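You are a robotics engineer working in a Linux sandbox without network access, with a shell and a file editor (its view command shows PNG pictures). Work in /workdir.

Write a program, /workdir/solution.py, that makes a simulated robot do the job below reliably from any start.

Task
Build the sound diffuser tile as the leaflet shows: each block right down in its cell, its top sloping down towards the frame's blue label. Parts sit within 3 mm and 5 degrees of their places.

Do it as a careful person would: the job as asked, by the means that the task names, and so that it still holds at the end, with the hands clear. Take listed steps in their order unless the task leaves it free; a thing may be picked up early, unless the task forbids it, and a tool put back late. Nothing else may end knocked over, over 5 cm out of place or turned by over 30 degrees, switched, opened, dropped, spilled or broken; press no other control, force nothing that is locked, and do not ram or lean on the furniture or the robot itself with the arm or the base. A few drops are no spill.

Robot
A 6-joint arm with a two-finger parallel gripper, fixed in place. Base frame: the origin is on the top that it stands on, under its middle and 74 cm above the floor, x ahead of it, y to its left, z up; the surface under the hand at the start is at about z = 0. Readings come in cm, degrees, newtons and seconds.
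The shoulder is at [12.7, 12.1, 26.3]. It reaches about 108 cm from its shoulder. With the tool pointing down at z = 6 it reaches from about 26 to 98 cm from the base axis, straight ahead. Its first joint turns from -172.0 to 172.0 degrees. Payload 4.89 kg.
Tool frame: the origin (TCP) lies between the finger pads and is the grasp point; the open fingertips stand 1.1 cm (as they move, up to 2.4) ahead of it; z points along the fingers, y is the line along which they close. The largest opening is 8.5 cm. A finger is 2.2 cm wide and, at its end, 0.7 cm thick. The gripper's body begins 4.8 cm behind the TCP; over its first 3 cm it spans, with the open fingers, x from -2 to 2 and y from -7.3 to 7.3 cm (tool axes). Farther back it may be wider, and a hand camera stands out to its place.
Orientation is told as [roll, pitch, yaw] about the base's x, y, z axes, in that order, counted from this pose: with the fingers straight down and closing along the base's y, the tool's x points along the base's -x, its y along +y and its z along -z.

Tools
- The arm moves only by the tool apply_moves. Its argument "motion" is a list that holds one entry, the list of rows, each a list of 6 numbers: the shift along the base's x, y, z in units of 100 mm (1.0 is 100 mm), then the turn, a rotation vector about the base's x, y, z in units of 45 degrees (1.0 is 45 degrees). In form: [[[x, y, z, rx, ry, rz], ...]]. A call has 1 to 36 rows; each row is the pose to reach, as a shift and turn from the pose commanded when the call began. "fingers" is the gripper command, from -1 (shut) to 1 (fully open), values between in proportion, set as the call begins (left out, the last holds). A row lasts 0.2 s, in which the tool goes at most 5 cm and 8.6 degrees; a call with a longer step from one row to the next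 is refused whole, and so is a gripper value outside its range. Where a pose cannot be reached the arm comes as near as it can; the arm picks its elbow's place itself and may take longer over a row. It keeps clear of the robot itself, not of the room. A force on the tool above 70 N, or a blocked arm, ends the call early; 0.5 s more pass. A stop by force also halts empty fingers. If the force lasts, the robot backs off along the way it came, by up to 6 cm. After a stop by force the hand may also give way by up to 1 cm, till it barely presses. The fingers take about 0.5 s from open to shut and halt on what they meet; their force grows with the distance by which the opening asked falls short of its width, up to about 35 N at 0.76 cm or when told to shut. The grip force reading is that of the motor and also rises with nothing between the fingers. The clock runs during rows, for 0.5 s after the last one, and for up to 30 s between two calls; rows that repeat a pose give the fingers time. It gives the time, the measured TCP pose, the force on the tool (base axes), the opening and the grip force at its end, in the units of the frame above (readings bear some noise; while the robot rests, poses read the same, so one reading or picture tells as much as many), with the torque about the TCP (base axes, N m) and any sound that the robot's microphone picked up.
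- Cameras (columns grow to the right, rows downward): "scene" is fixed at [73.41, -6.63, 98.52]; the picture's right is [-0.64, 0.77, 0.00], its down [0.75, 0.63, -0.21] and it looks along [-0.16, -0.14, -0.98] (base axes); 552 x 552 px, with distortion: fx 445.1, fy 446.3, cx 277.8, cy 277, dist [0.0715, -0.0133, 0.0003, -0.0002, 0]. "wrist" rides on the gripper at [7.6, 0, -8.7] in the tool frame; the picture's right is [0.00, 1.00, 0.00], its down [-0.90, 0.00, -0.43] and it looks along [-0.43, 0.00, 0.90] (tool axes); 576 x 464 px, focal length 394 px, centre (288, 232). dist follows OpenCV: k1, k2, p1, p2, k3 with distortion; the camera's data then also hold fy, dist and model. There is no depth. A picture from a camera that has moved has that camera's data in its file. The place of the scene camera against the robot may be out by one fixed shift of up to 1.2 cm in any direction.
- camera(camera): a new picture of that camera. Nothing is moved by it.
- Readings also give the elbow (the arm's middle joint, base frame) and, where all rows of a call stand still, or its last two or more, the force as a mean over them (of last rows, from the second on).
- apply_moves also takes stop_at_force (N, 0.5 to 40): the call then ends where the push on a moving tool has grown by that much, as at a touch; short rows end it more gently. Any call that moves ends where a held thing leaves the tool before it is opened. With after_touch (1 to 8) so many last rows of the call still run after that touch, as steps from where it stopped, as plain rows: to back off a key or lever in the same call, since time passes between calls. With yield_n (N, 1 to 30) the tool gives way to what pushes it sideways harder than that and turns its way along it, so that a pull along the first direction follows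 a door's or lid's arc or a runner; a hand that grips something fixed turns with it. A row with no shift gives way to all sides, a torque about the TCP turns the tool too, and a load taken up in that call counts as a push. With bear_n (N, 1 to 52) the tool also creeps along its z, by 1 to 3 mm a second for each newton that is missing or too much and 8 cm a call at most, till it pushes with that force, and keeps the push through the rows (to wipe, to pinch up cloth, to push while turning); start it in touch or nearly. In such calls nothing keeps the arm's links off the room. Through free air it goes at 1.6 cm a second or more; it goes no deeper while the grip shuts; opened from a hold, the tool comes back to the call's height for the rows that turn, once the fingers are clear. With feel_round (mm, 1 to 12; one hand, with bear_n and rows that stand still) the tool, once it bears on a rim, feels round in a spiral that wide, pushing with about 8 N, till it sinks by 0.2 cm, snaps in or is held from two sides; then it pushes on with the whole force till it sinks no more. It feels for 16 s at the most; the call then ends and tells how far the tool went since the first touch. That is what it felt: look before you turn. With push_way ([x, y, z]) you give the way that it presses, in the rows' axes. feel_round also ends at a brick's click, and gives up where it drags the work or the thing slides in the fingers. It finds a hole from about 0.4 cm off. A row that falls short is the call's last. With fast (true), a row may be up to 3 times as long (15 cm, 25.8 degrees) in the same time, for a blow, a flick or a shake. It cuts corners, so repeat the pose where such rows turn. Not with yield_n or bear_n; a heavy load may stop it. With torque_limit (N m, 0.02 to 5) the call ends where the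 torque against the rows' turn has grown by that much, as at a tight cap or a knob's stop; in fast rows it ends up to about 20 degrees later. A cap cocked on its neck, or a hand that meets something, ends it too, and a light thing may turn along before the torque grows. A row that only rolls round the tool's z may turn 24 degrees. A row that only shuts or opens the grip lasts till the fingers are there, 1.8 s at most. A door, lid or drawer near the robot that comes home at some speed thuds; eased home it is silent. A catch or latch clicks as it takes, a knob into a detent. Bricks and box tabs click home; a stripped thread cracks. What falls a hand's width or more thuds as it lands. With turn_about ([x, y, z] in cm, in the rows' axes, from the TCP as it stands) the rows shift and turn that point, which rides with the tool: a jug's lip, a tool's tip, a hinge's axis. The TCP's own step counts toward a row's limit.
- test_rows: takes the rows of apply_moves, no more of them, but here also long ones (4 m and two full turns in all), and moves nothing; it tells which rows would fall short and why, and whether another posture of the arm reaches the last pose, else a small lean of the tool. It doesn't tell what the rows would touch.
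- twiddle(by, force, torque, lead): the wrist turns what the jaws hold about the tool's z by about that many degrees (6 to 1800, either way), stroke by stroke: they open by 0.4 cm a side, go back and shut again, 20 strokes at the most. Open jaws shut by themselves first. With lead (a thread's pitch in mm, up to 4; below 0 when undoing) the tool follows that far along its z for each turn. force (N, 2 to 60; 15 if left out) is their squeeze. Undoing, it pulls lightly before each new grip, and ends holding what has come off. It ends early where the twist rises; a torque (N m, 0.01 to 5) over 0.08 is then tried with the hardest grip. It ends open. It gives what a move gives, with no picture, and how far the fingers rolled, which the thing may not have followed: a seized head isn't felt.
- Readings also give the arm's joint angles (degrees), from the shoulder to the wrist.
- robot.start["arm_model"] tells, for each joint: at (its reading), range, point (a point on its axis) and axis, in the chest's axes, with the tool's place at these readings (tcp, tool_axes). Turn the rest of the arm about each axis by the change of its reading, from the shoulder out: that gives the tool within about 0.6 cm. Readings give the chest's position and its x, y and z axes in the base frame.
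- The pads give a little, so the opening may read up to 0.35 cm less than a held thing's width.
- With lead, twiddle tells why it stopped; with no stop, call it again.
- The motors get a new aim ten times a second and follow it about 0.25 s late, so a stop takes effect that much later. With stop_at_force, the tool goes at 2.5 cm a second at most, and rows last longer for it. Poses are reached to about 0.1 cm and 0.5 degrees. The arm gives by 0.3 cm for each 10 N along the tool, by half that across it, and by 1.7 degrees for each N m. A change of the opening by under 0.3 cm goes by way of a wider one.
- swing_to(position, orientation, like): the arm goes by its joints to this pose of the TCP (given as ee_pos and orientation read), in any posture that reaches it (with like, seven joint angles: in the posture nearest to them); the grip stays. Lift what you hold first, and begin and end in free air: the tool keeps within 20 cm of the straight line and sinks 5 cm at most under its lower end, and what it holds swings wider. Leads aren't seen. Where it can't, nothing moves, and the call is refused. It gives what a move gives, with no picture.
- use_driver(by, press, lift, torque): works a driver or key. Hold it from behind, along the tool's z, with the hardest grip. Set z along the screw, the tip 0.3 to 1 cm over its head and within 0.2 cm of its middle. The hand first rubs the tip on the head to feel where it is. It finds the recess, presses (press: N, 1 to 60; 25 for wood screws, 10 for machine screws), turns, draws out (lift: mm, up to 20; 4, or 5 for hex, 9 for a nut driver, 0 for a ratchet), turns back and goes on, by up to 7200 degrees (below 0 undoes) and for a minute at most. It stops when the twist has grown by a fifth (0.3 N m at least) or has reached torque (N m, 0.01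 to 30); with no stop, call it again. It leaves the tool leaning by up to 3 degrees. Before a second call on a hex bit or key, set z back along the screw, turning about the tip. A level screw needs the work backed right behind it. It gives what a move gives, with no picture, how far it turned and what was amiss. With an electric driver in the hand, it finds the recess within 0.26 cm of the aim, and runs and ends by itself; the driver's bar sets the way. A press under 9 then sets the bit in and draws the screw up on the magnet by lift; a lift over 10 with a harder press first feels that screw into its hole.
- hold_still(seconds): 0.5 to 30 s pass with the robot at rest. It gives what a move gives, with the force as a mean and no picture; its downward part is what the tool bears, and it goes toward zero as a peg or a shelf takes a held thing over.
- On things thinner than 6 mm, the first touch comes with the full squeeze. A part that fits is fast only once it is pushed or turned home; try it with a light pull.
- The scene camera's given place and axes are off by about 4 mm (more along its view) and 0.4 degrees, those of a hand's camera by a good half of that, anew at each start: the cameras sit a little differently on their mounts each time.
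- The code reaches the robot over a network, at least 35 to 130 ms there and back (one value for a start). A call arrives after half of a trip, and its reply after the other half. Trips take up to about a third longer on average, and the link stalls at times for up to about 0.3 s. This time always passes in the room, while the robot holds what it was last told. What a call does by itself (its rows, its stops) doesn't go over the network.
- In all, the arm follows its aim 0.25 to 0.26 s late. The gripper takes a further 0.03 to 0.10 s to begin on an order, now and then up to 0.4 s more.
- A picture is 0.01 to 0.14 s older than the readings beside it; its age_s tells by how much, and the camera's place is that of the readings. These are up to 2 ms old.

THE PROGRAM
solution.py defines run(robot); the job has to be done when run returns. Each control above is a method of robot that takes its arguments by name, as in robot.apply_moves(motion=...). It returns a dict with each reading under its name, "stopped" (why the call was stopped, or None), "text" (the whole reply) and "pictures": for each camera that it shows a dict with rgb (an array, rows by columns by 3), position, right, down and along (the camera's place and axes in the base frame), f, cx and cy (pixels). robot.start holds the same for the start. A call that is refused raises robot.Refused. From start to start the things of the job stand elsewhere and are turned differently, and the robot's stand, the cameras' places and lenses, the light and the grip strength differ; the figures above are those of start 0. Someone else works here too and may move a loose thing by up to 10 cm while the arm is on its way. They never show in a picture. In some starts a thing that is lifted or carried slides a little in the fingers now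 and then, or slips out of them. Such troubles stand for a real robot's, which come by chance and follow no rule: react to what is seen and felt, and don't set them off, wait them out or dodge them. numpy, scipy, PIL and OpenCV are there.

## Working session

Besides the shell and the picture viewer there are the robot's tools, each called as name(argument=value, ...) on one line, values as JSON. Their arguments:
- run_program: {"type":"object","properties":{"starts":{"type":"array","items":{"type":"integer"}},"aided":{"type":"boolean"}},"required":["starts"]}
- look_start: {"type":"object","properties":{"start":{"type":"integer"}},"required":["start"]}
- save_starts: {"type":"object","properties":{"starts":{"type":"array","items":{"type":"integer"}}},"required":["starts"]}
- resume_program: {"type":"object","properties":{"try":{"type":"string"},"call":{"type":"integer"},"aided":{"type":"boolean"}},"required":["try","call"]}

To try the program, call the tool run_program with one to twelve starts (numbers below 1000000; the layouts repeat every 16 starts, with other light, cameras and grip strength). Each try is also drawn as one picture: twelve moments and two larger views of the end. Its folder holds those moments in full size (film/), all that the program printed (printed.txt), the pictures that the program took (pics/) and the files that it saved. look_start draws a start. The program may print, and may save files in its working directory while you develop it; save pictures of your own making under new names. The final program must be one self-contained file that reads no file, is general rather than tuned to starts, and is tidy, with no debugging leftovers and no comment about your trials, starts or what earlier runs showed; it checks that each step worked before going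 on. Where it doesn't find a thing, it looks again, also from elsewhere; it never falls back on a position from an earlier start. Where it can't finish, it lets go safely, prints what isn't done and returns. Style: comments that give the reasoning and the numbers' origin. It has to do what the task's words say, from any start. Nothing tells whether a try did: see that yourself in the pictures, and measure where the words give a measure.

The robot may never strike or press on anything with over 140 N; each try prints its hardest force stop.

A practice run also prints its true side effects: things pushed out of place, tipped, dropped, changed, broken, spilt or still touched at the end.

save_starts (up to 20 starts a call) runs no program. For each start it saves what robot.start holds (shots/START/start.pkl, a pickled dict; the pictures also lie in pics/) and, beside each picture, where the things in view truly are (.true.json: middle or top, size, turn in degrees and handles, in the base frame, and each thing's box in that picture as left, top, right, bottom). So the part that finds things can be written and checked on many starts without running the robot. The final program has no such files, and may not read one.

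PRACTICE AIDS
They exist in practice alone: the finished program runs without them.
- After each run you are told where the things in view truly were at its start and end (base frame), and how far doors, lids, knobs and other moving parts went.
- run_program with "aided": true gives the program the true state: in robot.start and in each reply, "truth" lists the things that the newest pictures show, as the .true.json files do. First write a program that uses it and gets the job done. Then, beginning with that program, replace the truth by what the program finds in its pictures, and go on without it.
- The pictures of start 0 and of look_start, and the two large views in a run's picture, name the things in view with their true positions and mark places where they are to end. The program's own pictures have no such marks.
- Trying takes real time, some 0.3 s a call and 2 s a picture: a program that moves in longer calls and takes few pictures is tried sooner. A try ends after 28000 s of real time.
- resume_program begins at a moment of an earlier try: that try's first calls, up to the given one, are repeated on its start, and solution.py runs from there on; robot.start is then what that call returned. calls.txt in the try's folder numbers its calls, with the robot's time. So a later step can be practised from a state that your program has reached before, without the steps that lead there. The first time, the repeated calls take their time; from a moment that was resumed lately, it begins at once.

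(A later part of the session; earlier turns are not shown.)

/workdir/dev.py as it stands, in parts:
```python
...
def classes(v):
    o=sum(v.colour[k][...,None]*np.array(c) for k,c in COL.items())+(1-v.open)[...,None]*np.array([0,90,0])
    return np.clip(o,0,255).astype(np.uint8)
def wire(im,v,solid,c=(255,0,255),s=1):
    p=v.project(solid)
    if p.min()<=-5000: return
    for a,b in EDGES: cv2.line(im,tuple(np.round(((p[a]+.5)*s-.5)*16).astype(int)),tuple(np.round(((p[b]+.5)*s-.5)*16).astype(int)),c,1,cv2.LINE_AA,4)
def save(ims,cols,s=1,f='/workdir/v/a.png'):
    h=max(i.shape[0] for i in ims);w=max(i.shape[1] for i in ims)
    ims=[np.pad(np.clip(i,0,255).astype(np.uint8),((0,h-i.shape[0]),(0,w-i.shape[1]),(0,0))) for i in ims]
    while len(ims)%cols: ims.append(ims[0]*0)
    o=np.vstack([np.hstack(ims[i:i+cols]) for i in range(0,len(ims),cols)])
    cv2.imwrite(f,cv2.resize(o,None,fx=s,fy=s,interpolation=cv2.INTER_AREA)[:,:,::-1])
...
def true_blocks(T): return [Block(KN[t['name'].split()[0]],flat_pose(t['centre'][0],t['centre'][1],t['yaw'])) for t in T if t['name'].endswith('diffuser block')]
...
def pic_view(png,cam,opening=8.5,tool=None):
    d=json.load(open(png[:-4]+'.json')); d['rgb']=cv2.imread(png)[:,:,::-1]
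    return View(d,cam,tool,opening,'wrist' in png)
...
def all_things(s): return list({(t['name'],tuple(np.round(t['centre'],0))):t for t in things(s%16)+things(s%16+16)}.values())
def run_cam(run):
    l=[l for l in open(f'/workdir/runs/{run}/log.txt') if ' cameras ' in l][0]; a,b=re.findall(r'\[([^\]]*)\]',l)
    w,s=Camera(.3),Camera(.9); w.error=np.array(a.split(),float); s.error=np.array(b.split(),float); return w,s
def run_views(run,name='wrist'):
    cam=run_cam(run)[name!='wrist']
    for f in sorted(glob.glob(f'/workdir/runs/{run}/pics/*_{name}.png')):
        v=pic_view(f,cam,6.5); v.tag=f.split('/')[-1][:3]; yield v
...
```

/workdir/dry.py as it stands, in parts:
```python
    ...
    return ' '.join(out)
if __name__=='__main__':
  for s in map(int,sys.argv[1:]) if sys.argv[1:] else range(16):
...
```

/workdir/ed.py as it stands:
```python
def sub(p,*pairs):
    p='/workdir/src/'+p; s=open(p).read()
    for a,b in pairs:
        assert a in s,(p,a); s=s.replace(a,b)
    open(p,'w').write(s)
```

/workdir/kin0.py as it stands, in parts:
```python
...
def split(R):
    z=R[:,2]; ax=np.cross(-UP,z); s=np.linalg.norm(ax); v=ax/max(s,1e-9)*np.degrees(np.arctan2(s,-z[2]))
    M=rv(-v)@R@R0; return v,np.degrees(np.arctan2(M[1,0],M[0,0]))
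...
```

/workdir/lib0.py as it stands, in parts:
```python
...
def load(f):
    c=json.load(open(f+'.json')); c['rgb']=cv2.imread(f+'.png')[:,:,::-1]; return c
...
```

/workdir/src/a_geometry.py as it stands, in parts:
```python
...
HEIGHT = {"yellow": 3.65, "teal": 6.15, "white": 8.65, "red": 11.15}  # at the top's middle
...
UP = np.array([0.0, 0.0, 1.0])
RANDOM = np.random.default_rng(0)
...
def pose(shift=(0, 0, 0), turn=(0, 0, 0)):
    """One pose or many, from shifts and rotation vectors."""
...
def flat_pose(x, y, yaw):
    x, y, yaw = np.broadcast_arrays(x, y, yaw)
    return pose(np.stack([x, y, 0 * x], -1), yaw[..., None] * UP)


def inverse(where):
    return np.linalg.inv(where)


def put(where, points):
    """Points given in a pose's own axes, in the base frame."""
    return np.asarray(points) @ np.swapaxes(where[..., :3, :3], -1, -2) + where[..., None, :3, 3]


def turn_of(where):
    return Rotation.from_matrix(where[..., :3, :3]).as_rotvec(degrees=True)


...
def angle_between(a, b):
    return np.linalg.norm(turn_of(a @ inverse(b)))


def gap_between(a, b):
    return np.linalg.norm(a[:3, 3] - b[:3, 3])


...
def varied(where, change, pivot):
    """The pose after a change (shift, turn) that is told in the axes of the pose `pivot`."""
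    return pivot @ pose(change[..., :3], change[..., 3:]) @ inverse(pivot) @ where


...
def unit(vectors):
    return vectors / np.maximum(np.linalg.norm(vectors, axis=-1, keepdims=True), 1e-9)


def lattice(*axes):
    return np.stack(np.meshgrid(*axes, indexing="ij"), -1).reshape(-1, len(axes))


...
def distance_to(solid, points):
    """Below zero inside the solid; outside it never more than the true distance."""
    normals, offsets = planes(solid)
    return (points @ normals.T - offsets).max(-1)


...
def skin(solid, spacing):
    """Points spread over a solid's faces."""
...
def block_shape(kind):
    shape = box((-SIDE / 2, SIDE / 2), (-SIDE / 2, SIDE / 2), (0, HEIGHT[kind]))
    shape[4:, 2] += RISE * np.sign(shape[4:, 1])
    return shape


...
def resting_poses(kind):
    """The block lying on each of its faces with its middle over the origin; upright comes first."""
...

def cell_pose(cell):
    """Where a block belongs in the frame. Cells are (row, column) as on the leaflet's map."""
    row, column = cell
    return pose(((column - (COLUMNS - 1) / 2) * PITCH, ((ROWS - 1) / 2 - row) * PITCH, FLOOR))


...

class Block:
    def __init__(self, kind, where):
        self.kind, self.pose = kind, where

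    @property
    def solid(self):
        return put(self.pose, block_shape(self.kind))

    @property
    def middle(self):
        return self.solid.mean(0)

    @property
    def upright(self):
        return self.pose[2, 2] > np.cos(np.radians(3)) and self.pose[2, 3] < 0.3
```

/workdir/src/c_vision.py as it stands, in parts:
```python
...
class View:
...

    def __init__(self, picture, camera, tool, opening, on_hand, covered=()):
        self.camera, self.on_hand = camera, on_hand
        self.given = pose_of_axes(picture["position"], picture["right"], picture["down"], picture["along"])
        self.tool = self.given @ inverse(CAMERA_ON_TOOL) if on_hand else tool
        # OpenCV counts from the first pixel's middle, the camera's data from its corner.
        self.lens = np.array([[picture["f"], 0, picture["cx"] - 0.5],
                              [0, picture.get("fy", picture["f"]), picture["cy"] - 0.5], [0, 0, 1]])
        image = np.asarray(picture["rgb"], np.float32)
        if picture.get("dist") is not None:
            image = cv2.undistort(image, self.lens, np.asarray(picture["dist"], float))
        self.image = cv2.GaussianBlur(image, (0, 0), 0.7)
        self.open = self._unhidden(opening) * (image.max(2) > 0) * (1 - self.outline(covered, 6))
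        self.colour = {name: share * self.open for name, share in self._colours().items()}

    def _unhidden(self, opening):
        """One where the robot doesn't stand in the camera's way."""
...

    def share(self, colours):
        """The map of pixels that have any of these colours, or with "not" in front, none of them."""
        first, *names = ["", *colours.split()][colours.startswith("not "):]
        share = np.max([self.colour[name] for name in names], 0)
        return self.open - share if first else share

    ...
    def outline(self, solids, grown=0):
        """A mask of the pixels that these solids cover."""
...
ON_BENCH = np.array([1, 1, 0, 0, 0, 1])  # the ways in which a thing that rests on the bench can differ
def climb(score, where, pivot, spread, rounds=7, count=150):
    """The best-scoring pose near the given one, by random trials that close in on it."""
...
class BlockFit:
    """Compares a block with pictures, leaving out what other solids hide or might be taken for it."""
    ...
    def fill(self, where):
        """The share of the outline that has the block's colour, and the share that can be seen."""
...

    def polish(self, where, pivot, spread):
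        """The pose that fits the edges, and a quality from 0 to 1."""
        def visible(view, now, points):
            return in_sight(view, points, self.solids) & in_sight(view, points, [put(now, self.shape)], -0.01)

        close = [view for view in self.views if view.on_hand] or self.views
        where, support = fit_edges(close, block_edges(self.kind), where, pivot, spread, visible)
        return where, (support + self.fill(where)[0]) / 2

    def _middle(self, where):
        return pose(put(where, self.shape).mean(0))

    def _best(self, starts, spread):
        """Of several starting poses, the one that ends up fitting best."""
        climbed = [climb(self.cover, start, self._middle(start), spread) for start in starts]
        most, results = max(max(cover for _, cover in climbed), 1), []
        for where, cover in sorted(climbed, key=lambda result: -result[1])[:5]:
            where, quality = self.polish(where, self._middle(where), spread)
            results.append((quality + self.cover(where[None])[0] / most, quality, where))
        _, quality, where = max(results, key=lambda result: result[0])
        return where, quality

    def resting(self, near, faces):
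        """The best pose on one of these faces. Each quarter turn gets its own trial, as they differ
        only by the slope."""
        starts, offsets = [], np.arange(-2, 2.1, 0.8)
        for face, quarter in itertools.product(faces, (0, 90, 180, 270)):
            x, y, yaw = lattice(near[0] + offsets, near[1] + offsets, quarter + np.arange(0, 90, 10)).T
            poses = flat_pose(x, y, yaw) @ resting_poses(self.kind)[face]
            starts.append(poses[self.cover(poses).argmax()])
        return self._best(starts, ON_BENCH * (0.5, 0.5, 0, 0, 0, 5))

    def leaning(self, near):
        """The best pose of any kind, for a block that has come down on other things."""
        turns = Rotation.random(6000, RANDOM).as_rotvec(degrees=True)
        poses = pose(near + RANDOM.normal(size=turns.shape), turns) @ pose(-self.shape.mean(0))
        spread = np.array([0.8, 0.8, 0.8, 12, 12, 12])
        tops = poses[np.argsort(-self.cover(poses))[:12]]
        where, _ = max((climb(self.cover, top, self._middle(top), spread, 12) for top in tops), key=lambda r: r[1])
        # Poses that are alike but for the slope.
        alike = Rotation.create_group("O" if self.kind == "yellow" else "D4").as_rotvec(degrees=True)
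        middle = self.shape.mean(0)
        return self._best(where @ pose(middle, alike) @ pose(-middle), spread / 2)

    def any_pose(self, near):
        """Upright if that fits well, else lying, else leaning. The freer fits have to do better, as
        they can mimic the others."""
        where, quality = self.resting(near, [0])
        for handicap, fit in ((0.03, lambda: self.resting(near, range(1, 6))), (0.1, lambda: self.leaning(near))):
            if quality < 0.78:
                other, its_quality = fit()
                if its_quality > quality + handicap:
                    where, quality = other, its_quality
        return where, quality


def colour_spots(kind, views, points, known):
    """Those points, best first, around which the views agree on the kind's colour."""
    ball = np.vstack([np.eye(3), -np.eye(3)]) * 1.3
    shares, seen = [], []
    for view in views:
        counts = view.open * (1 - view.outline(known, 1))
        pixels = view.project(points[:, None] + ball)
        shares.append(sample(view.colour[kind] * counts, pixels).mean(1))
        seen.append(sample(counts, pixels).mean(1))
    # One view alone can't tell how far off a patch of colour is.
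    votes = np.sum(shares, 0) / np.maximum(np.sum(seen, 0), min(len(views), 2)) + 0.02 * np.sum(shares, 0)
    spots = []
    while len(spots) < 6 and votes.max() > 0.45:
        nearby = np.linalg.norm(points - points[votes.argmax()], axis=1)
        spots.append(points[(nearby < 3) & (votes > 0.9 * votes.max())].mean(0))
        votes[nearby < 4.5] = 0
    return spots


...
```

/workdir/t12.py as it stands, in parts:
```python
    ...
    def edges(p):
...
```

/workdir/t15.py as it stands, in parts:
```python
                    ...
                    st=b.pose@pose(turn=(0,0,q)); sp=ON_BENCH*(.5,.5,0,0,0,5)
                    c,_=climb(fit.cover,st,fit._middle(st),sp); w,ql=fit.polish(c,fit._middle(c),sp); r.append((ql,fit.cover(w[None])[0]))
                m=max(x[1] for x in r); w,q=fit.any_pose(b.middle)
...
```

View /workdir/v/a.png

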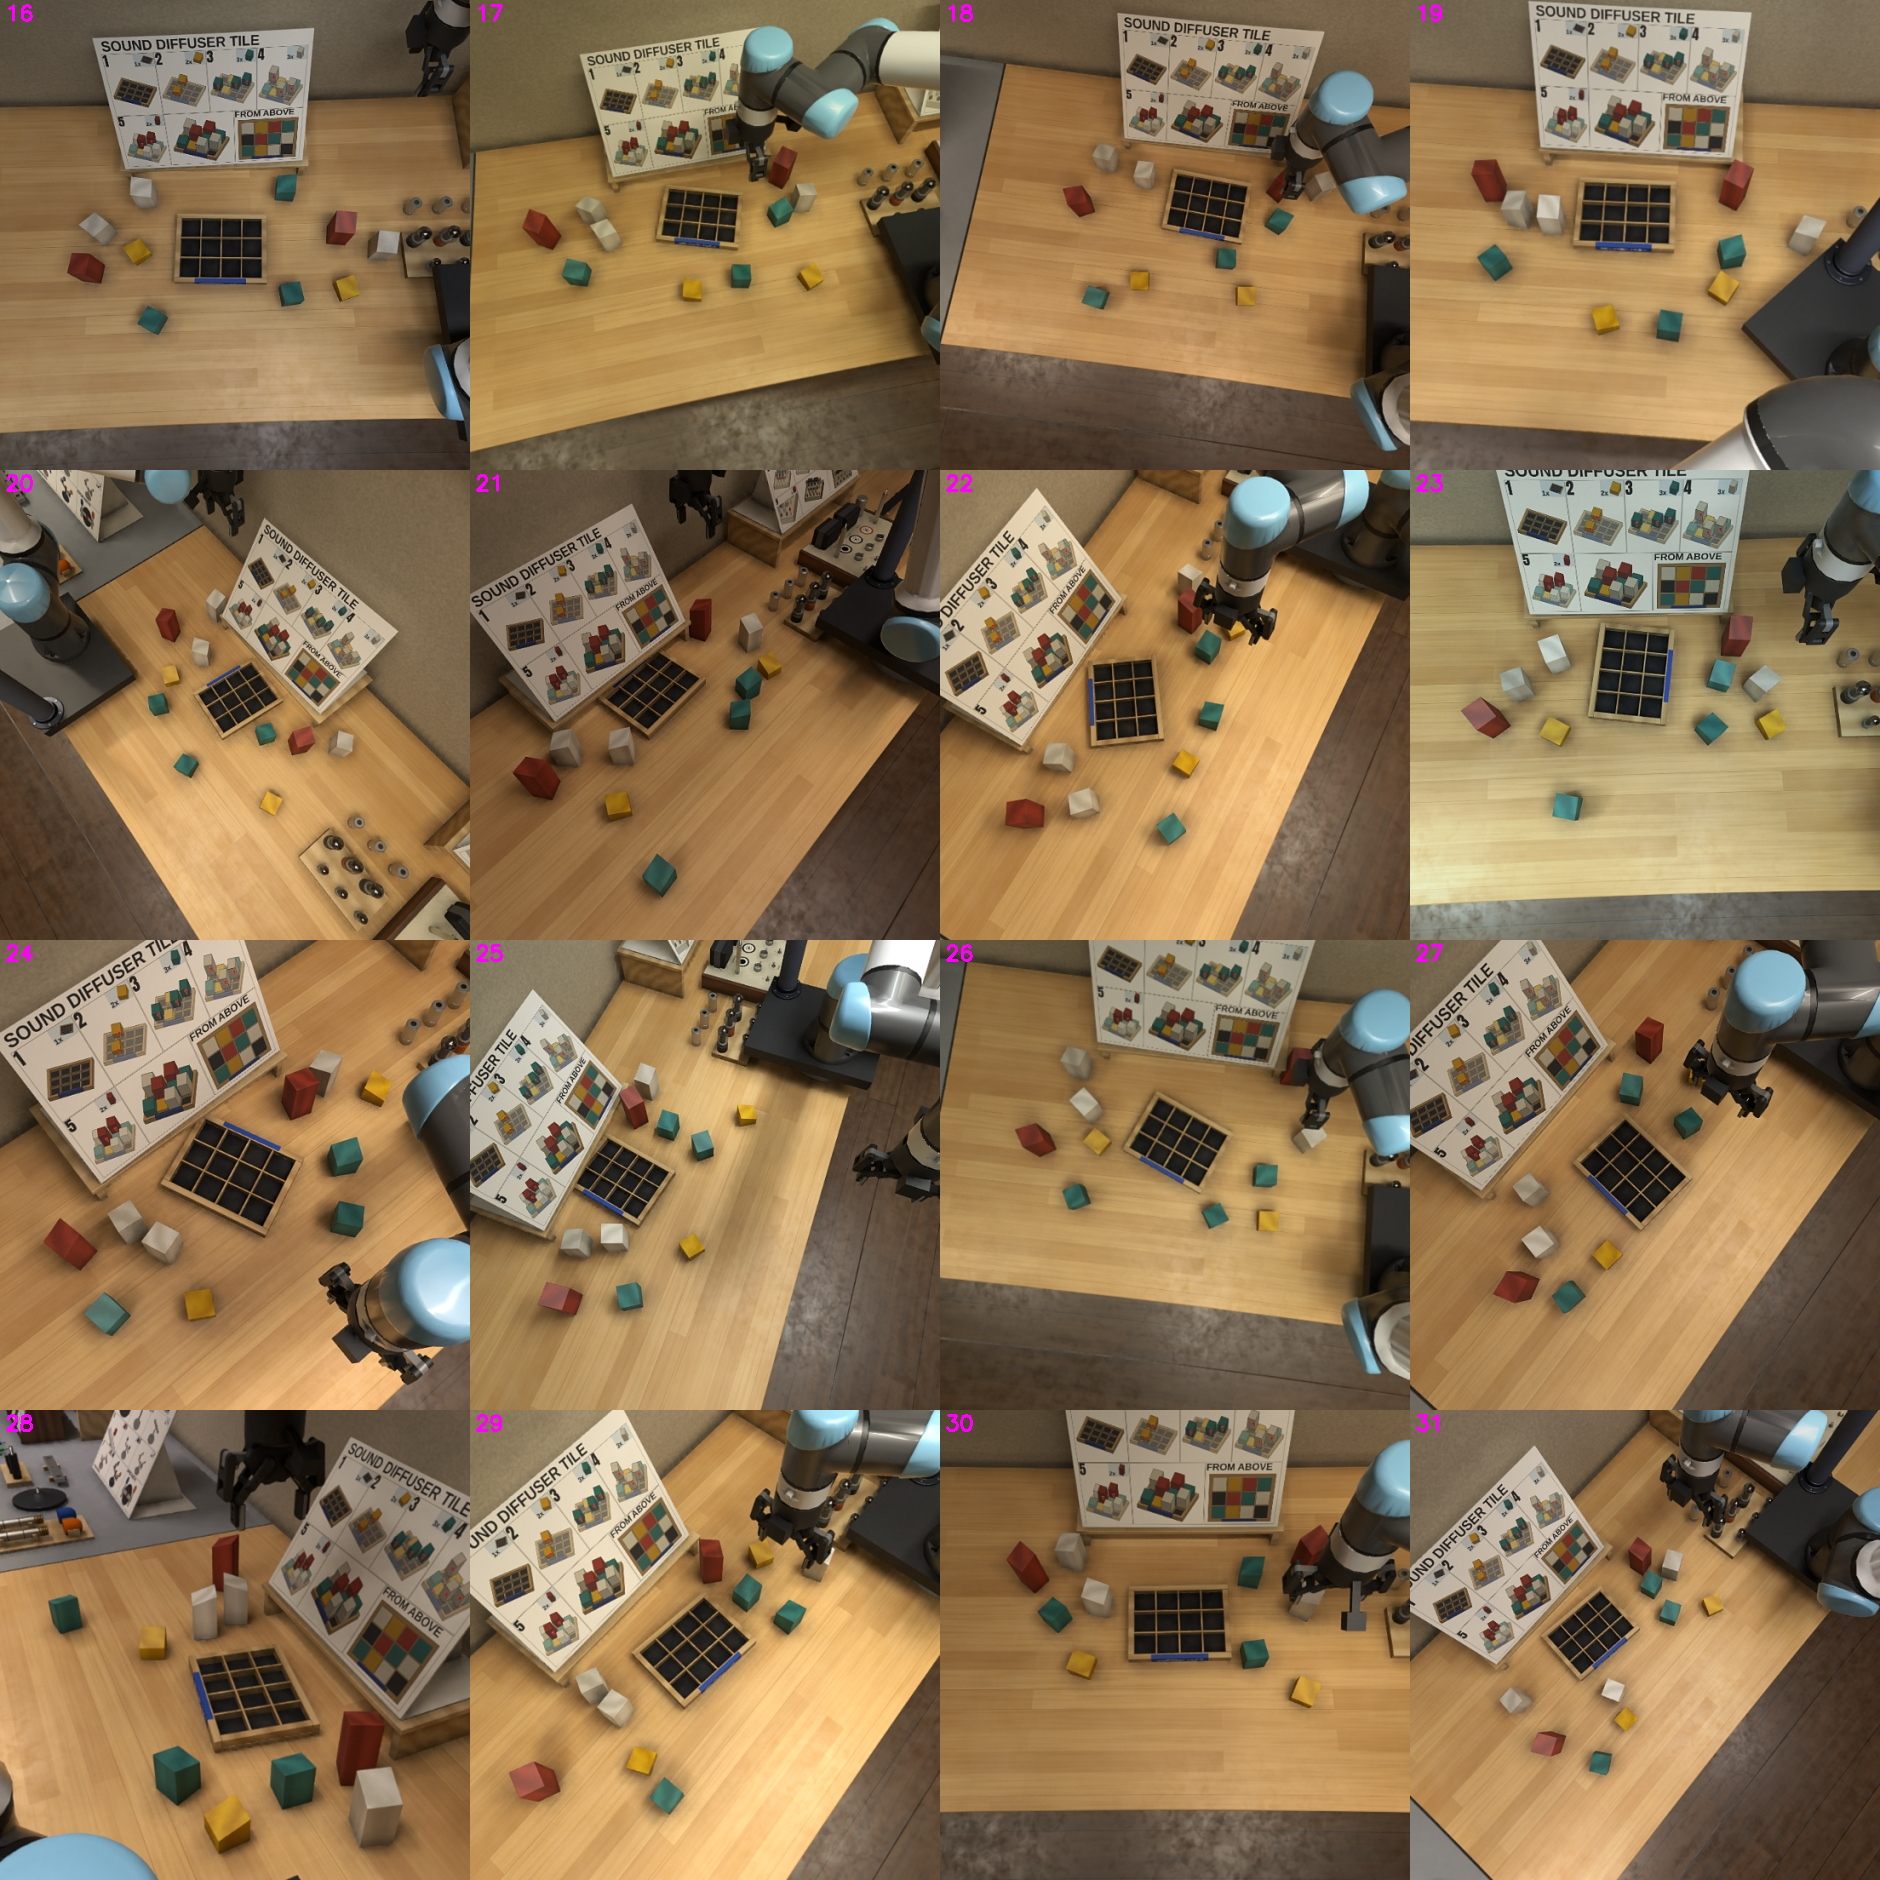

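```bash
cd /workdir && cp -r src src_v1 && python - <<'E'
from ed import sub
sub('a_geometry.py',
('''class Block:
    def __init__(self, kind, where):
        self.kind, self.pose = kind, where
''','''class Block:
    def __init__(self, kind, where, views=()):
        self.kind, self.pose = kind, where
        self.views = list(views)  # the pictures that show it where it is now
'''),
('''def cell_pose(cell):''','''def quarter_turns(where):
    """The poses of a block that differ from this one only by the way it slopes."""
    return where @ pose(turn=np.outer((0, 90, 180, 270), UP))


def cell_pose(cell):'''))
sub('c_vision.py',
('def __init__(self, picture, camera, tool, opening, on_hand, covered=()):','def __init__(self, picture, camera, tool, opening, on_hand):'),
('''        self.open = self._unhidden(opening) * (image.max(2) > 0) * (1 - self.outline(covered, 6))
''','''        self.open = self._unhidden(opening) * (image.max(2) > 0)
'''),
('''    def share(self, colours):''','''    def blank(self, solid):
        """Leaves out the pixels of a thing that has since been taken away."""
        rest = 1 - self.outline([solid], 2)
        for image in (self.open, *self.colour.values()):
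            image *= rest

    def share(self, colours):'''),
('''    def _middle(self, where):
        return pose(put(where, self.shape).mean(0))

    def _best(self, starts, spread):
        """Of several starting poses, the one that ends up fitting best."""
        climbed = [climb(self.cover, start, self._middle(start), spread) for start in starts]
        most, results = max(max(cover for _, cover in climbed), 1), []
        for where, cover in sorted(climbed, key=lambda result: -result[1])[:5]:
            where, quality = self.polish(where, self._middle(where), spread)
            results.append((quality + self.cover(where[None])[0] / most, quality, where))
        _, quality, where = max(results, key=lambda result: result[0])
        return where, quality

    def resting(self, near, faces):
        """The best pose on one of these faces. Each quarter turn gets its own trial, as they differ
        only by the slope."""
        starts, offsets = [], np.arange(-2, 2.1, 0.8)
        for face, quarter in itertools.product(faces, (0, 90, 180, 270)):
            x, y, yaw = lattice(near[0] + offsets, near[1] + offsets, quarter + np.arange(0, 90, 10)).T
            poses = flat_pose(x, y, yaw) @ resting_poses(self.kind)[face]
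            starts.append(poses[self.cover(poses).argmax()])
        return self._best(starts, ON_BENCH * (0.5, 0.5, 0, 0, 0, 5))
''','''    def best_of(self, starts, spread, pivot=None):
        """Of several starting poses, the one that fits best once it is polished, with its quality."""
        results = [self.polish(start, self.middle(start) if pivot is None else pivot, spread) for start in starts]
        covers = self.cover(np.array([where for where, _ in results]))
        # A pose that leaves some of the colour outside its outline may still meet all its edges.
        return results[np.argmax([quality for _, quality in results] + 0.5 * covers / max(covers.max(), 1))]

    def middle(self, where):
        return pose(put(where, self.shape).mean(0))

    def _search(self, starts, spread):
        climbed = sorted((climb(self.cover, start, self.middle(start), spread) for start in starts),
                         key=lambda result: -result[1])
        return self.best_of([where for where, _ in climbed[:6]], spread)

    def resting(self, near, faces):
        """The best pose on one of these faces. Each quarter turn gets its own trial, as they differ
        only by the slope."""
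        starts, offsets = [], np.arange(-2, 2.1, 0.8)
        x, y, yaw = lattice(near[0] + offsets, near[1] + offsets, np.arange(0, 360, 10)).T
        for face in faces:
            poses = flat_pose(x, y, yaw) @ resting_poses(self.kind)[face]
            covers = self.cover(poses)
            quarters = (yaw - yaw[covers.argmax()] + 45) % 360 // 90
            starts += [poses[np.where(quarters == k, covers, -np.inf).argmax()] for k in range(4)]
        return self._search(starts, ON_BENCH * (0.5, 0.5, 0, 0, 0, 5))
'''),
('''climb(self.cover, top, self._middle(top), spread, 12)''','''climb(self.cover, top, self.middle(top), spread, 12)'''),
('''        return self._best(where @ pose(middle, alike) @ pose(-middle), spread / 2)

    def any_pose(self, near):
        """Upright if that fits well, else lying, else leaning. The freer fits have to do better, as
        they can mimic the others."""
        where, quality = self.resting(near, [0])
        for handicap, fit in ((0.03, lambda: self.resting(near, range(1, 6))), (0.1, lambda: self.leaning(near))):
            if quality < 0.78:
                other, its_quality = fit()
                if its_quality > quality + handicap:
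                    where, quality = other, its_quality
        return where, quality
''','''        where, quality = self._search(where @ pose(middle, alike) @ pose(-middle), spread / 2)
        points = put(where, skin(self.shape, 0.8))
        gap = min(distance_to(solid, points).min() for solid in self.solids)
        return where, quality * (-1.5 < gap < 0.5 and points[:, 2].min() > -0.5)  # it can't float

    def any_pose(self, near):
        """Upright if that fits well, else lying, else leaning. The freer fits have to do better, as
        they can mimic the others."""
        where, quality = self.resting(near, [0])
        for handicap, fit in ((0.03, lambda: self.resting(near, range(1, 6))), (0.06, lambda: self.leaning(near))):
            if quality < 0.82:
                other, its_quality = fit()
                if its_quality > quality + handicap:
                    where, quality = other, its_quality
        return where, quality

    def in_fingers(self, where, tool, last_seen):
        """The pose of a held block, which may have slid along the pads and swung between them."""
        pads = tool @ pose((0, 0, 1.2))
        slides = lattice(np.arange(-2.5, 2.6, 0.25), [0], np.arange(-1.5, 3.6, 0.25), [0], np.arange(-42, 43, 3), [0])
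        covers = self.cover(varied(where, slides, pads))
        # Colour alone can't tell a slide from a swing, so the best slide for each swing gets a trial.
        bests = [np.where(slides[:, 4] == swing, covers, -np.inf).argmax() for swing in np.unique(slides[:, 4])]
        bests = sorted(bests, key=lambda k: -covers[k])[:10]
        spread = np.array([0.3, 0.08, 0.3, 0.5, 3, 0.5])
        kept, quality = self.polish(where, pads, spread)
        other, its_quality = self.best_of([*quarter_turns(where)[1:], *varied(where, slides[bests], pads)], spread, pads)
        return (other, its_quality) if its_quality > quality + 0.03 else (kept, quality)
'''))
sub('c_vision.py',('def in_fingers(self, where, tool, last_seen):','def in_fingers(self, where, tool):'))
E
python t15.py 009_start2 011_start5 011_start6 011_start14 011_start3 2>&1 | sed 's/_middle/middle/' | tail -5; sed -i 's/fit._middle/fit.middle/g' t15.py; time python t15.py 009_start2 011_start5 011_start6 011_start14 011_start3 | grep BAD
```

```text
Traceback (most recent call last):
  File "/workdir/t15.py", line 16, in <module>
    c,_=climb(fit.cover,st,fit.middle(st),sp); w,ql=fit.polish(c,fit._middle(c),sp); r.append((ql,fit.cover(w[None])[0]))
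                           ^^^^^^^^^^^
AttributeError: 'BlockFit' object has no attribute 'middle'. Did you mean: 'middle'?
011_start5 219 red tilt 0 side -91 0.95/1.00 0.77/0.91 0.54/0.90 0.75/0.85 | any 0.79 6 BAD
real	0m23.233s
user	0m20.904s
sys	0m1.827s
```

```bash
cd /workdir && cat > t17.py <<'E'
exec(open('dev.py').read())
H=[]
for run in '009_start2 011_start5 011_start6 011_start14 011_start3'.split():
    s=int(run.split('start')[1]); B=true_blocks(all_things(s))
    for v in run_views(run):
        for b in B:
            l=put(inverse(v.tool),[b.pose[:3,3]+UP*(HEIGHT[b.kind]-1)])[0]
            if np.hypot(*l[:2])<2 and 6<l[2]<12 and not (run=='011_start6' and v.tag>'275'):
                others=[o.solid for o in B if o is not b]
                fit=BlockFit(b.kind,[v],b.middle,others,[o.solid for o in B if o is not b and o.kind==b.kind])
                if fit.fill(b.pose)[0]<.6: continue
                for k in range(4):
                    w,q=fit.any_pose(b.middle+np.r_[RANDOM.normal(size=2)*.5,0])
                    if angle_between(w,b.pose)>3 or gap_between(w,b.pose)>.3: print(run,v.tag,b.kind,round(q,2),round(angle_between(w,b.pose)),round(gap_between(w,b.pose),2),'true',round(fit.polish(b.pose,b.pose,ON_BENCH*(.5,.5,0,0,0,5))[1],2))
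                H.append(1)
print(len(H))
E
time python t17.py
```

```text
57
real	0m29.184s
user	0m28.667s
sys	0m0.314s
```

```bash
cd /workdir && cat > t18.py <<'E'
exec(open('dev.py').read())
n=bad=0
for run in '009_start2 011_start5 011_start6 011_start14 011_start3'.split():
    s=int(run.split('start')[1]); B=true_blocks(all_things(s)); V=list(run_views(run)); cam=V[0].camera
    for v,nx in zip(V,V[1:]):
        for b in B:
            l=put(inverse(v.tool),[b.pose[:3,3]+UP*(HEIGHT[b.kind]-1)])[0]
            if np.hypot(*l[:2])<2 and -3<l[2]<4 and not (run=='011_start6' and v.tag>'275'):
                fit=BlockFit(b.kind,[v],b.middle,[],[])
                w,q=fit.polish(b.pose,b.pose,ON_BENCH*(.5,.5,0,0,0,5))
                if q<.6: continue
                h=pic_view(f'runs/{run}/pics/{nx.tag}_wrist.png',cam,4.5); where=h.tool@inverse(v.tool)@w
                fit=BlockFit(b.kind,[h],put(where,block_shape(b.kind)).mean(0),[],[]); t=time.time()
                f,q=fit.in_fingers(where,h.tool); pads=h.tool@pose((0,0,1.2)); d=inverse(pads)@f@inverse(where)@pads
                line=f'{run} {nx.tag} {b.kind} q {q:.2f} {d[:3,3]} {turn_of(d).round(1)} {time.time()-t:.1f}s '
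                errs=[]
                for k in range(4):
                    ch=np.r_[RANDOM.uniform(-1,1),0,RANDOM.uniform(-2.5,0),0,RANDOM.uniform(-20,20),0]
                    st=varied(f,ch,pads) if k else quarter_turns(f)[RANDOM.integers(1,4)]
                    g,q2=fit.in_fingers(st,h.tool); e=gap_between(g,f),angle_between(g,f); n+=1
                    if e[0]>.25 or e[1]>2.5: bad+=1; line+=f' BAD{k}({q2:.2f},{e[0]:.2f},{e[1]:.0f})'
                print(line,flush=True)
print(n,bad)
E
time python t18.py
```

```text
009_start2 040 yellow q 0.84 [ 0.08 -0.06 -0.1 ] [ 0.2 -1.2 -0.2] 0.2s 
009_start2 059 yellow q 0.77 [-0.02  0.08  0.12] [ 0.2  0.  -0.4] 0.2s  BAD1(0.70,1.18,4) BAD2(0.65,1.09,8) BAD3(0.78,0.33,2)
009_start2 098 teal q 0.89 [-0.02  0.04  0.07] [-0.1 -0.1  0.1] 0.2s 
009_start2 116 teal q 0.93 [0.02 0.08 0.01] [ 0.1 -0.8 -0.3] 0.2s 
009_start2 136 teal q 0.92 [-0.02 -0.01  0.09] [ 0.   0.2 -0.1] 0.2s 
009_start2 152 white q 0.98 [ 0.01 -0.02  0.07] [ 0.4 -0.3 -0.2] 0.2s 
009_start2 170 white q 0.93 [0.04 0.13 0.05] [ 0.4 -0.4  0.2] 0.2s  BAD1(0.76,0.49,0) BAD2(0.77,0.49,1) BAD3(0.72,1.24,4)
009_start2 188 white q 0.98 [0.05 0.04 0.05] [-0.1 -0.5  0. ] 0.2s  BAD1(0.83,0.29,1)
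009_start2 206 red q 0.95 [-0.02 -0.    0.1 ] [ 0.1 -0.   0. ] 0.2s 
009_start2 224 red q 0.95 [-0.01  0.04  0.11] [0.  0.2 0. ] 0.2s  BAD1(0.75,0.46,1) BAD2(0.77,2.10,2)
011_start5 065 yellow q 0.74 [-0.09 -0.    0.2 ] [ 0.1  0.3 -0.3] 0.2s  BAD0(0.68,1.64,93) BAD1(0.58,1.37,44) BAD2(0.61,1.13,46) BAD3(0.66,0.45,180)
011_start5 090 yellow q 0.89 [-0.09  0.08  0.07] [-0.2 -0.6  0.1] 0.1s  BAD3(0.66,1.70,48)
011_start5 122 teal q 0.97 [-0.02 -0.01  0.03] [ 0.  -0.3 -0.1] 0.2s  BAD1(0.64,1.41,18)
011_start5 141 teal q 0.82 [ 0.02 -0.01  0.09] [ 0.  -0.1 -0. ] 0.2s  BAD1(0.84,0.26,1) BAD2(0.84,0.27,1) BAD3(0.84,0.26,1)
011_start5 162 teal q 0.98 [-0.   -0.05  0.03] [ 0.2 -0.3 -0.1] 0.2s  BAD2(0.77,0.49,3)
011_start5 176 white q 0.99 [ 0.03 -0.03 -0.01] [ 0.2 -0.3 -0.1] 0.2s  BAD2(0.77,2.73,0) BAD3(0.68,2.24,21)
011_start5 192 white q 0.95 [0.05 0.03 0.03] [-0.3 -0.6 -0.1] 0.2s 
011_start5 209 white q 0.91 [-0.04  0.05  0.08] [ 0.1 -0.1  0.1] 0.2s  BAD1(0.58,4.59,56) BAD3(0.63,3.63,7)
011_start5 227 red q 0.97 [0.01 0.02 0.05] [-0.1 -0.2 -0.3] 0.2s  BAD3(0.54,5.29,33)
011_start5 242 red q 0.86 [-0.05  0.08  0.12] [-0.   0.4  0. ] 0.2s  BAD1(0.71,0.72,4) BAD2(0.69,1.20,5) BAD3(0.68,1.21,6)
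011_start6 055 yellow q 0.74 [-0.08  0.01  0.13] [-0.   0.7  0. ] 0.1s  BAD0(0.66,0.36,180) BAD1(0.62,1.81,56) BAD2(0.61,1.61,54) BAD3(0.61,1.61,55)
011_start6 077 yellow q 0.71 [-0.01  0.05 -0.02] [0.  0.1 0. ] 0.1s  BAD0(0.67,0.19,180) BAD1(0.74,0.92,21) BAD2(0.75,2.08,21) BAD3(0.61,1.63,54)
011_start6 110 teal q 0.85 [-0.09  0.04  0.12] [-0.2  0.1  0.1] 0.1s 
011_start6 127 teal q 0.89 [0.01 0.1  0.06] [ 0.2 -0.9 -0.3] 0.1s 
011_start6 146 teal q 0.92 [-0.06 -0.02  0.15] [-0.   0.5  0. ] 0.1s 
011_start6 162 white q 0.98 [0.05 0.03 0.06] [-0.1 -0.5 -0.3] 0.2s  BAD1(0.90,0.26,1) BAD2(0.89,0.26,1)
011_start6 177 white q 0.86 [-0.03  0.06  0.04] [ 0.2  1.  -0.2] 0.2s 
011_start6 193 white q 0.90 [-0.    0.03  0.51] [-0.1  0.7  0.2] 0.2s 
011_start6 234 red q 0.94 [-0.03  0.02  0.12] [0.1 0.3 0.2] 0.2s 
011_start6 252 red q 0.07 [-0.16  0.    0.05] [ 0.  -1.4 -0. ] 0.1s  BAD0(0.10,5.02,91) BAD1(0.08,2.50,19) BAD2(0.00,2.24,4) BAD3(0.09,3.74,0)
011_start14 042 yellow q 0.79 [-0.01  0.    0.12] [ 0.1 -0.7 -0.2] 0.1s  BAD1(0.74,0.23,6) BAD2(0.74,0.23,6) BAD3(0.74,0.22,6)
011_start14 059 yellow q 0.82 [-0.07 -0.02  0.1 ] [ 0.  -0.7 -0.1] 0.1s  BAD1(0.74,0.23,6) BAD2(0.76,0.16,5) BAD3(0.74,0.22,6)
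011_start14 090 teal q 0.91 [-0.    0.07  0.06] [ 0.1 -0.7  0.1] 0.1s 
011_start14 108 teal q 0.87 [ 0.02 -0.06  0.07] [ 0.1 -0.2 -0.2] 0.1s 
011_start14 129 teal q 0.87 [-0.1   0.06  0.12] [ 0.1 -0.1 -0.2] 0.1s 
011_start14 147 white q 0.96 [0.02 0.03 0.06] [ 0.  -0.2 -0. ] 0.1s  BAD1(0.85,0.35,1) BAD2(0.86,0.36,1) BAD3(0.80,1.04,0)
011_start14 163 white q 0.93 [-0.01 -0.05  0.04] [ 0.2 -0.4 -0.1] 0.2s  BAD1(0.84,0.35,1) BAD2(0.84,0.34,1) BAD3(0.84,0.34,1)
011_start14 180 white q 0.92 [-0.01 -0.01  0.07] [ 0.3 -0.3 -0.1] 0.1s  BAD1(0.93,0.78,5) BAD2(0.93,0.78,5) BAD3(0.93,0.78,5)
011_start14 209 red q 0.96 [-0.01 -0.01  0.09] [ 0.2 -0.   0.1] 0.2s 
011_start14 225 red q 0.98 [ 0.    0.1  -0.01] [0.1 0.1 0.1] 0.1s 
011_start3 066 yellow q 0.10 [-0.12  0.02  0.06] [ 0.1  0.8 -0. ] 0.1s  BAD0(0.13,0.08,90) BAD1(0.05,2.18,14) BAD2(0.09,2.15,19) BAD3(0.09,1.65,15)
011_start3 090 yellow q 0.93 [ 0.03  0.03 -0.05] [ 0.  -0.8  0. ] 0.1s  BAD1(0.84,1.47,33) BAD3(0.89,0.32,3)
011_start3 202 teal q 0.97 [0.01 0.04 0.03] [-0.2 -0.6  0.1] 0.1s 
172 62
real	0m45.048s
user	0m44.678s
sys	0m1.141s
```

```bash
cd /workdir && cat > holds.py <<'E'
exec(open('dev.py').read())
def holds():
  for run in '009_start2 011_start5 011_start6 011_start14 011_start3'.split():
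    s=int(run.split('start')[1]); B=true_blocks(all_things(s)); V=list(run_views(run)); cam=V[0].camera
    for v,nx in zip(V,V[1:]):
        for b in B:
            l=put(inverse(v.tool),[b.pose[:3,3]+UP*(HEIGHT[b.kind]-1)])[0]
            if np.hypot(*l[:2])<2 and -3<l[2]<4 and not (run=='011_start6' and v.tag>'240') and not (run=='011_start3' and v.tag<'070'):
                w,q=BlockFit(b.kind,[v],b.middle,[],[]).polish(b.pose,b.pose,ON_BENCH*(.5,.5,0,0,0,5))
                if q>.6: yield run,nx.tag,b.kind,inverse(v.tool)@w
if __name__=='__main__': pickle.dump(list(holds()),open('v/holds.pkl','wb'))
E
python holds.py; cat > t19.py <<'E'
exec(open('dev.py').read())
ims=[]
for run,tag,kind,held in pickle.load(open('v/holds.pkl','rb')):
    if (run,tag) not in (('011_start5','065'),('011_start6','077'),('011_start14','042'),('011_start5','209')): continue
    cam=run_cam(run)[0]; pic_view(f'runs/{run}/pics/020_wrist.png' if 0 else sorted(glob.glob(f'runs/{run}/pics/*wrist.png'))[8],cam)
    h=pic_view(f'runs/{run}/pics/{tag}_wrist.png',cam,4.5); fit=BlockFit(kind,[h],h.tool[:3,3],[],[]); f,q=fit.in_fingers(h.tool@held,h.tool); print(q,fit.fill(f))
    for im in (h.image.copy(),classes(h)):
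        im=cv2.resize(im,None,fx=2,fy=2); wire(im,h,put(f,block_shape(kind)),s=2); ims.append(im[380:,340:820])
save(ims[::2]+ims[1::2],4,.9)
E
python t19.py
```

```text
0.7531558916564117 (np.float32(0.69936776), np.float32(0.74252784))
0.9149972841664414 (np.float32(0.9953103), np.float32(0.8157051))
0.7055822214183696 (np.float32(0.656636), np.float32(0.6666667))
0.7885645775291297 (np.float32(0.84385943), np.float32(0.7537879))
```

View /workdir/v/a.png

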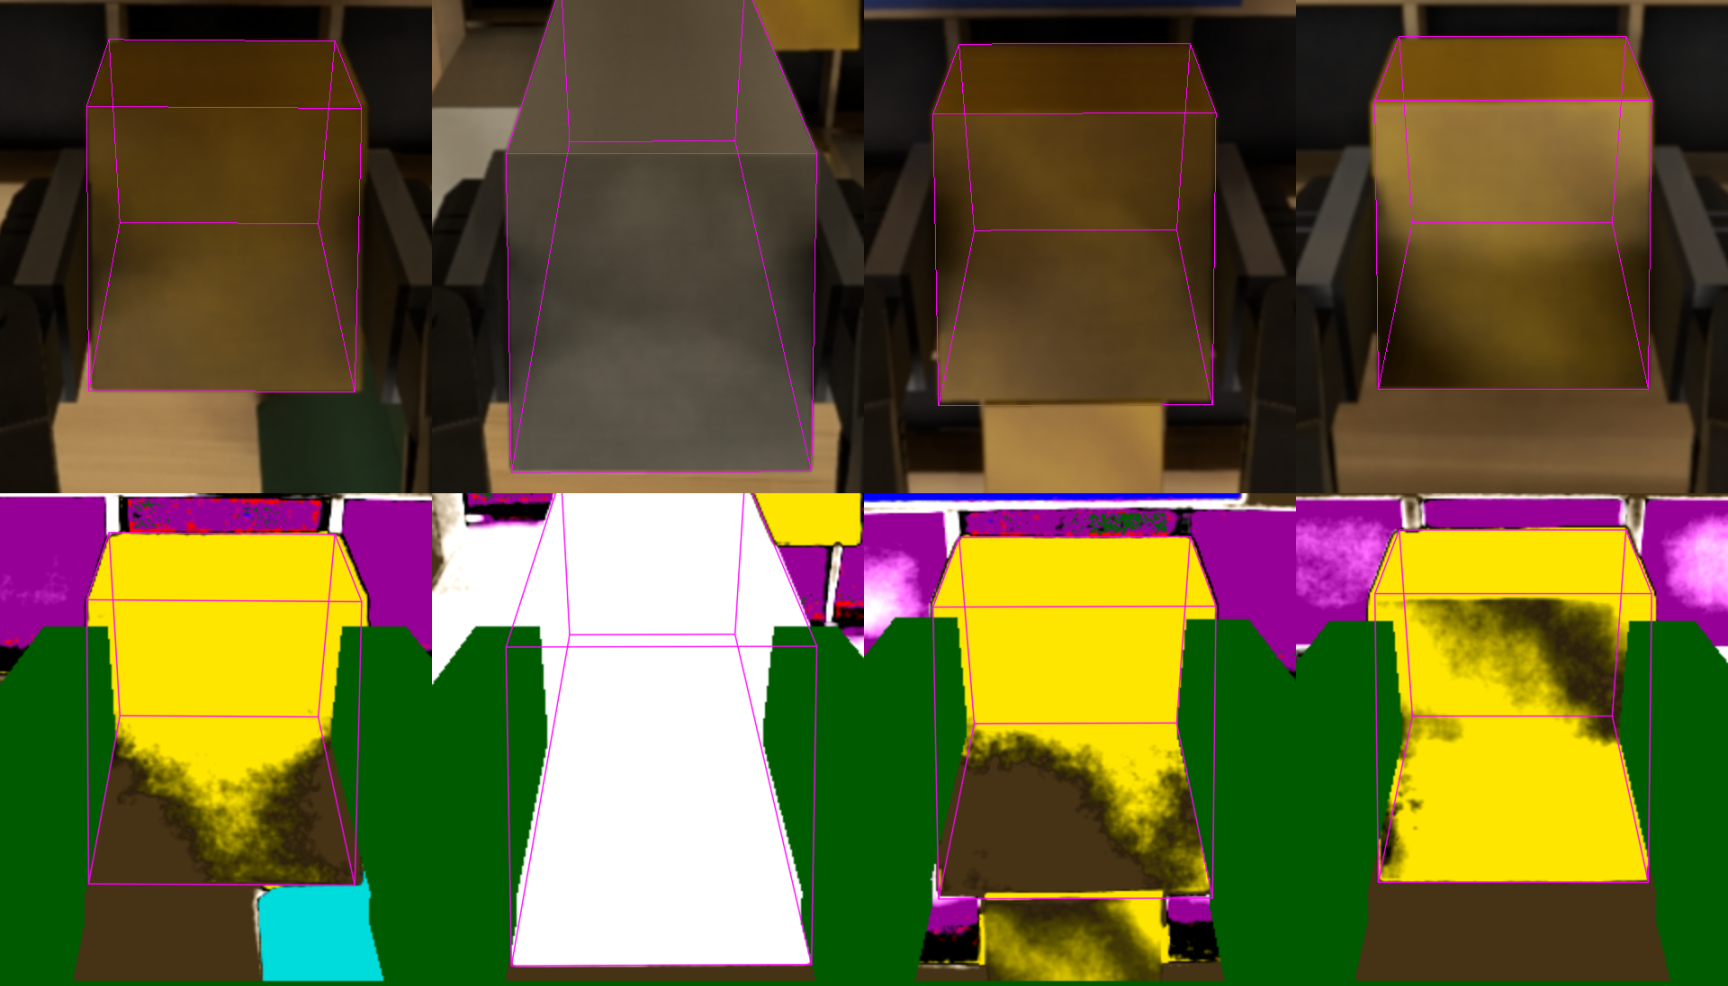

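```bash
cd /workdir && python - <<'E'
import re
p='/workdir/src/c_vision.py'; s=open(p).read()
a=s.index('    def in_fingers('); b=s.index('def colour_spots')
s=s[:a]+'''    def in_fingers(self, where, tool):
        """The pose of a held block. It may have slid along the pads, by its weight or by a push, and
        swung a little between them; or it may slope another way than it seemed to on the bench."""
        pads, spread = tool @ pose((0, 0, 1.2)), np.array([0.3, 0.08, 0.3, 0.5, 3, 0.5])
        kept, quality = self.polish(where, pads, spread)
        down = unit(UP * RANDOM.random((120, 1)) - tool[2, :3] * RANDOM.random((120, 1)))
        slides = np.hstack([down * RANDOM.uniform(-1, 3, (120, 1)), 0 * down]) + RANDOM.normal(size=(120, 6)) * (0.2, 0, 0, 0, 5, 0)
        slides[:, 1] = 0
        starts = [*quarter_turns(where)[1:], *varied(where, slides, pads)]
        other, its_quality = self.best_of(starts, spread, pads, (10, 6, 4, 2, 2))
        return (other, its_quality) if its_quality > quality + 0.04 else (kept, quality)


'''+s[b:]
s=s.replace('def polish(self, where, pivot, spread):','def polish(self, where, pivot, spread, reaches=(4, 3, 2, 2)):').replace('where, pivot, spread, visible)\n        return where, (support','where, pivot, spread, visible, reaches)\n        return where, (support')
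s=s.replace('def best_of(self, starts, spread, pivot=None):','def best_of(self, starts, spread, pivot=None, reaches=(4, 3, 2, 2)):').replace('else pivot, spread) for start in starts]','else pivot, spread, reaches) for start in starts]')
open(p,'w').write(s)
E
cat > t18.py <<'E'
exec(open('dev.py').read())
n=bad=0; R=np.random.default_rng(1)
for run,tag,kind,held in pickle.load(open('v/holds.pkl','rb')):
    cam=run_cam(run)[0]; pic_view(sorted(glob.glob(f'runs/{run}/pics/*wrist.png'))[8],cam)
    h=pic_view(f'runs/{run}/pics/{tag}_wrist.png',cam,4.5); where=h.tool@held
    fit=BlockFit(kind,[h],put(where,block_shape(kind)).mean(0),[],[]); t=time.time()
    f,q=fit.in_fingers(where,h.tool); pads=h.tool@pose((0,0,1.2)); d=inverse(pads)@f@inverse(where)@pads
    line=f'{run} {tag} {kind} q {q:.2f} {d[:3,3]} {turn_of(d).round(1)} {time.time()-t:.1f}s '
    for k in range(3):
        ch=np.r_[h.tool[2,:3]*R.uniform(0.3,2.2)+(R.normal()*.15,0,0),0,R.normal()*4,0]; ch[1]=0
        st=varied(f,ch,pads) if k else quarter_turns(f)[R.integers(1,4)]
        g,q2=fit.in_fingers(st,h.tool); e=gap_between(g,f),angle_between(g,f); n+=1
        if e[0]>.25 or e[1]>2.5: bad+=1; line+=f' BAD{k}({q2:.2f},{e[0]:.2f},{e[1]:.0f})'
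    if 'BAD' in line or np.abs(d[:3,3]).max()>.2: print(line,flush=True)
print(n,bad)
E
time python t18.py
```

```text
011_start5 065 yellow q 0.75 [-0.09 -0.    0.2 ] [ 0.1  0.3 -0.3] 1.1s  BAD0(0.69,0.35,180)
011_start5 141 teal q 0.82 [ 0.02 -0.01  0.09] [ 0.  -0.1 -0. ] 1.1s  BAD0(0.81,0.28,180)
011_start6 055 yellow q 0.76 [-0.08  0.01  0.13] [-0.   0.7  0. ] 1.0s  BAD0(0.78,2.79,92) BAD2(0.67,0.42,180)
011_start6 077 yellow q 0.71 [-0.01  0.05 -0.02] [0.  0.1 0. ] 1.1s  BAD0(0.73,1.50,180) BAD1(0.62,0.45,1) BAD2(0.68,0.61,23)
011_start6 110 teal q 0.85 [-0.09  0.04  0.12] [-0.2  0.1  0.1] 1.2s  BAD0(0.81,0.08,90)
011_start6 177 white q 0.86 [-0.03  0.06  0.04] [ 0.2  1.  -0.2] 1.2s  BAD0(0.83,0.20,90)
011_start6 193 white q 0.91 [0.02 0.04 0.64] [-0.1  0.2  0.2] 1.1s 
011_start14 180 white q 0.92 [-0.01 -0.01  0.07] [ 0.3 -0.3 -0.1] 1.1s  BAD1(0.93,0.77,5)
123 10
real	3m10.617s
user	3m9.940s
sys	0m0.106s
```

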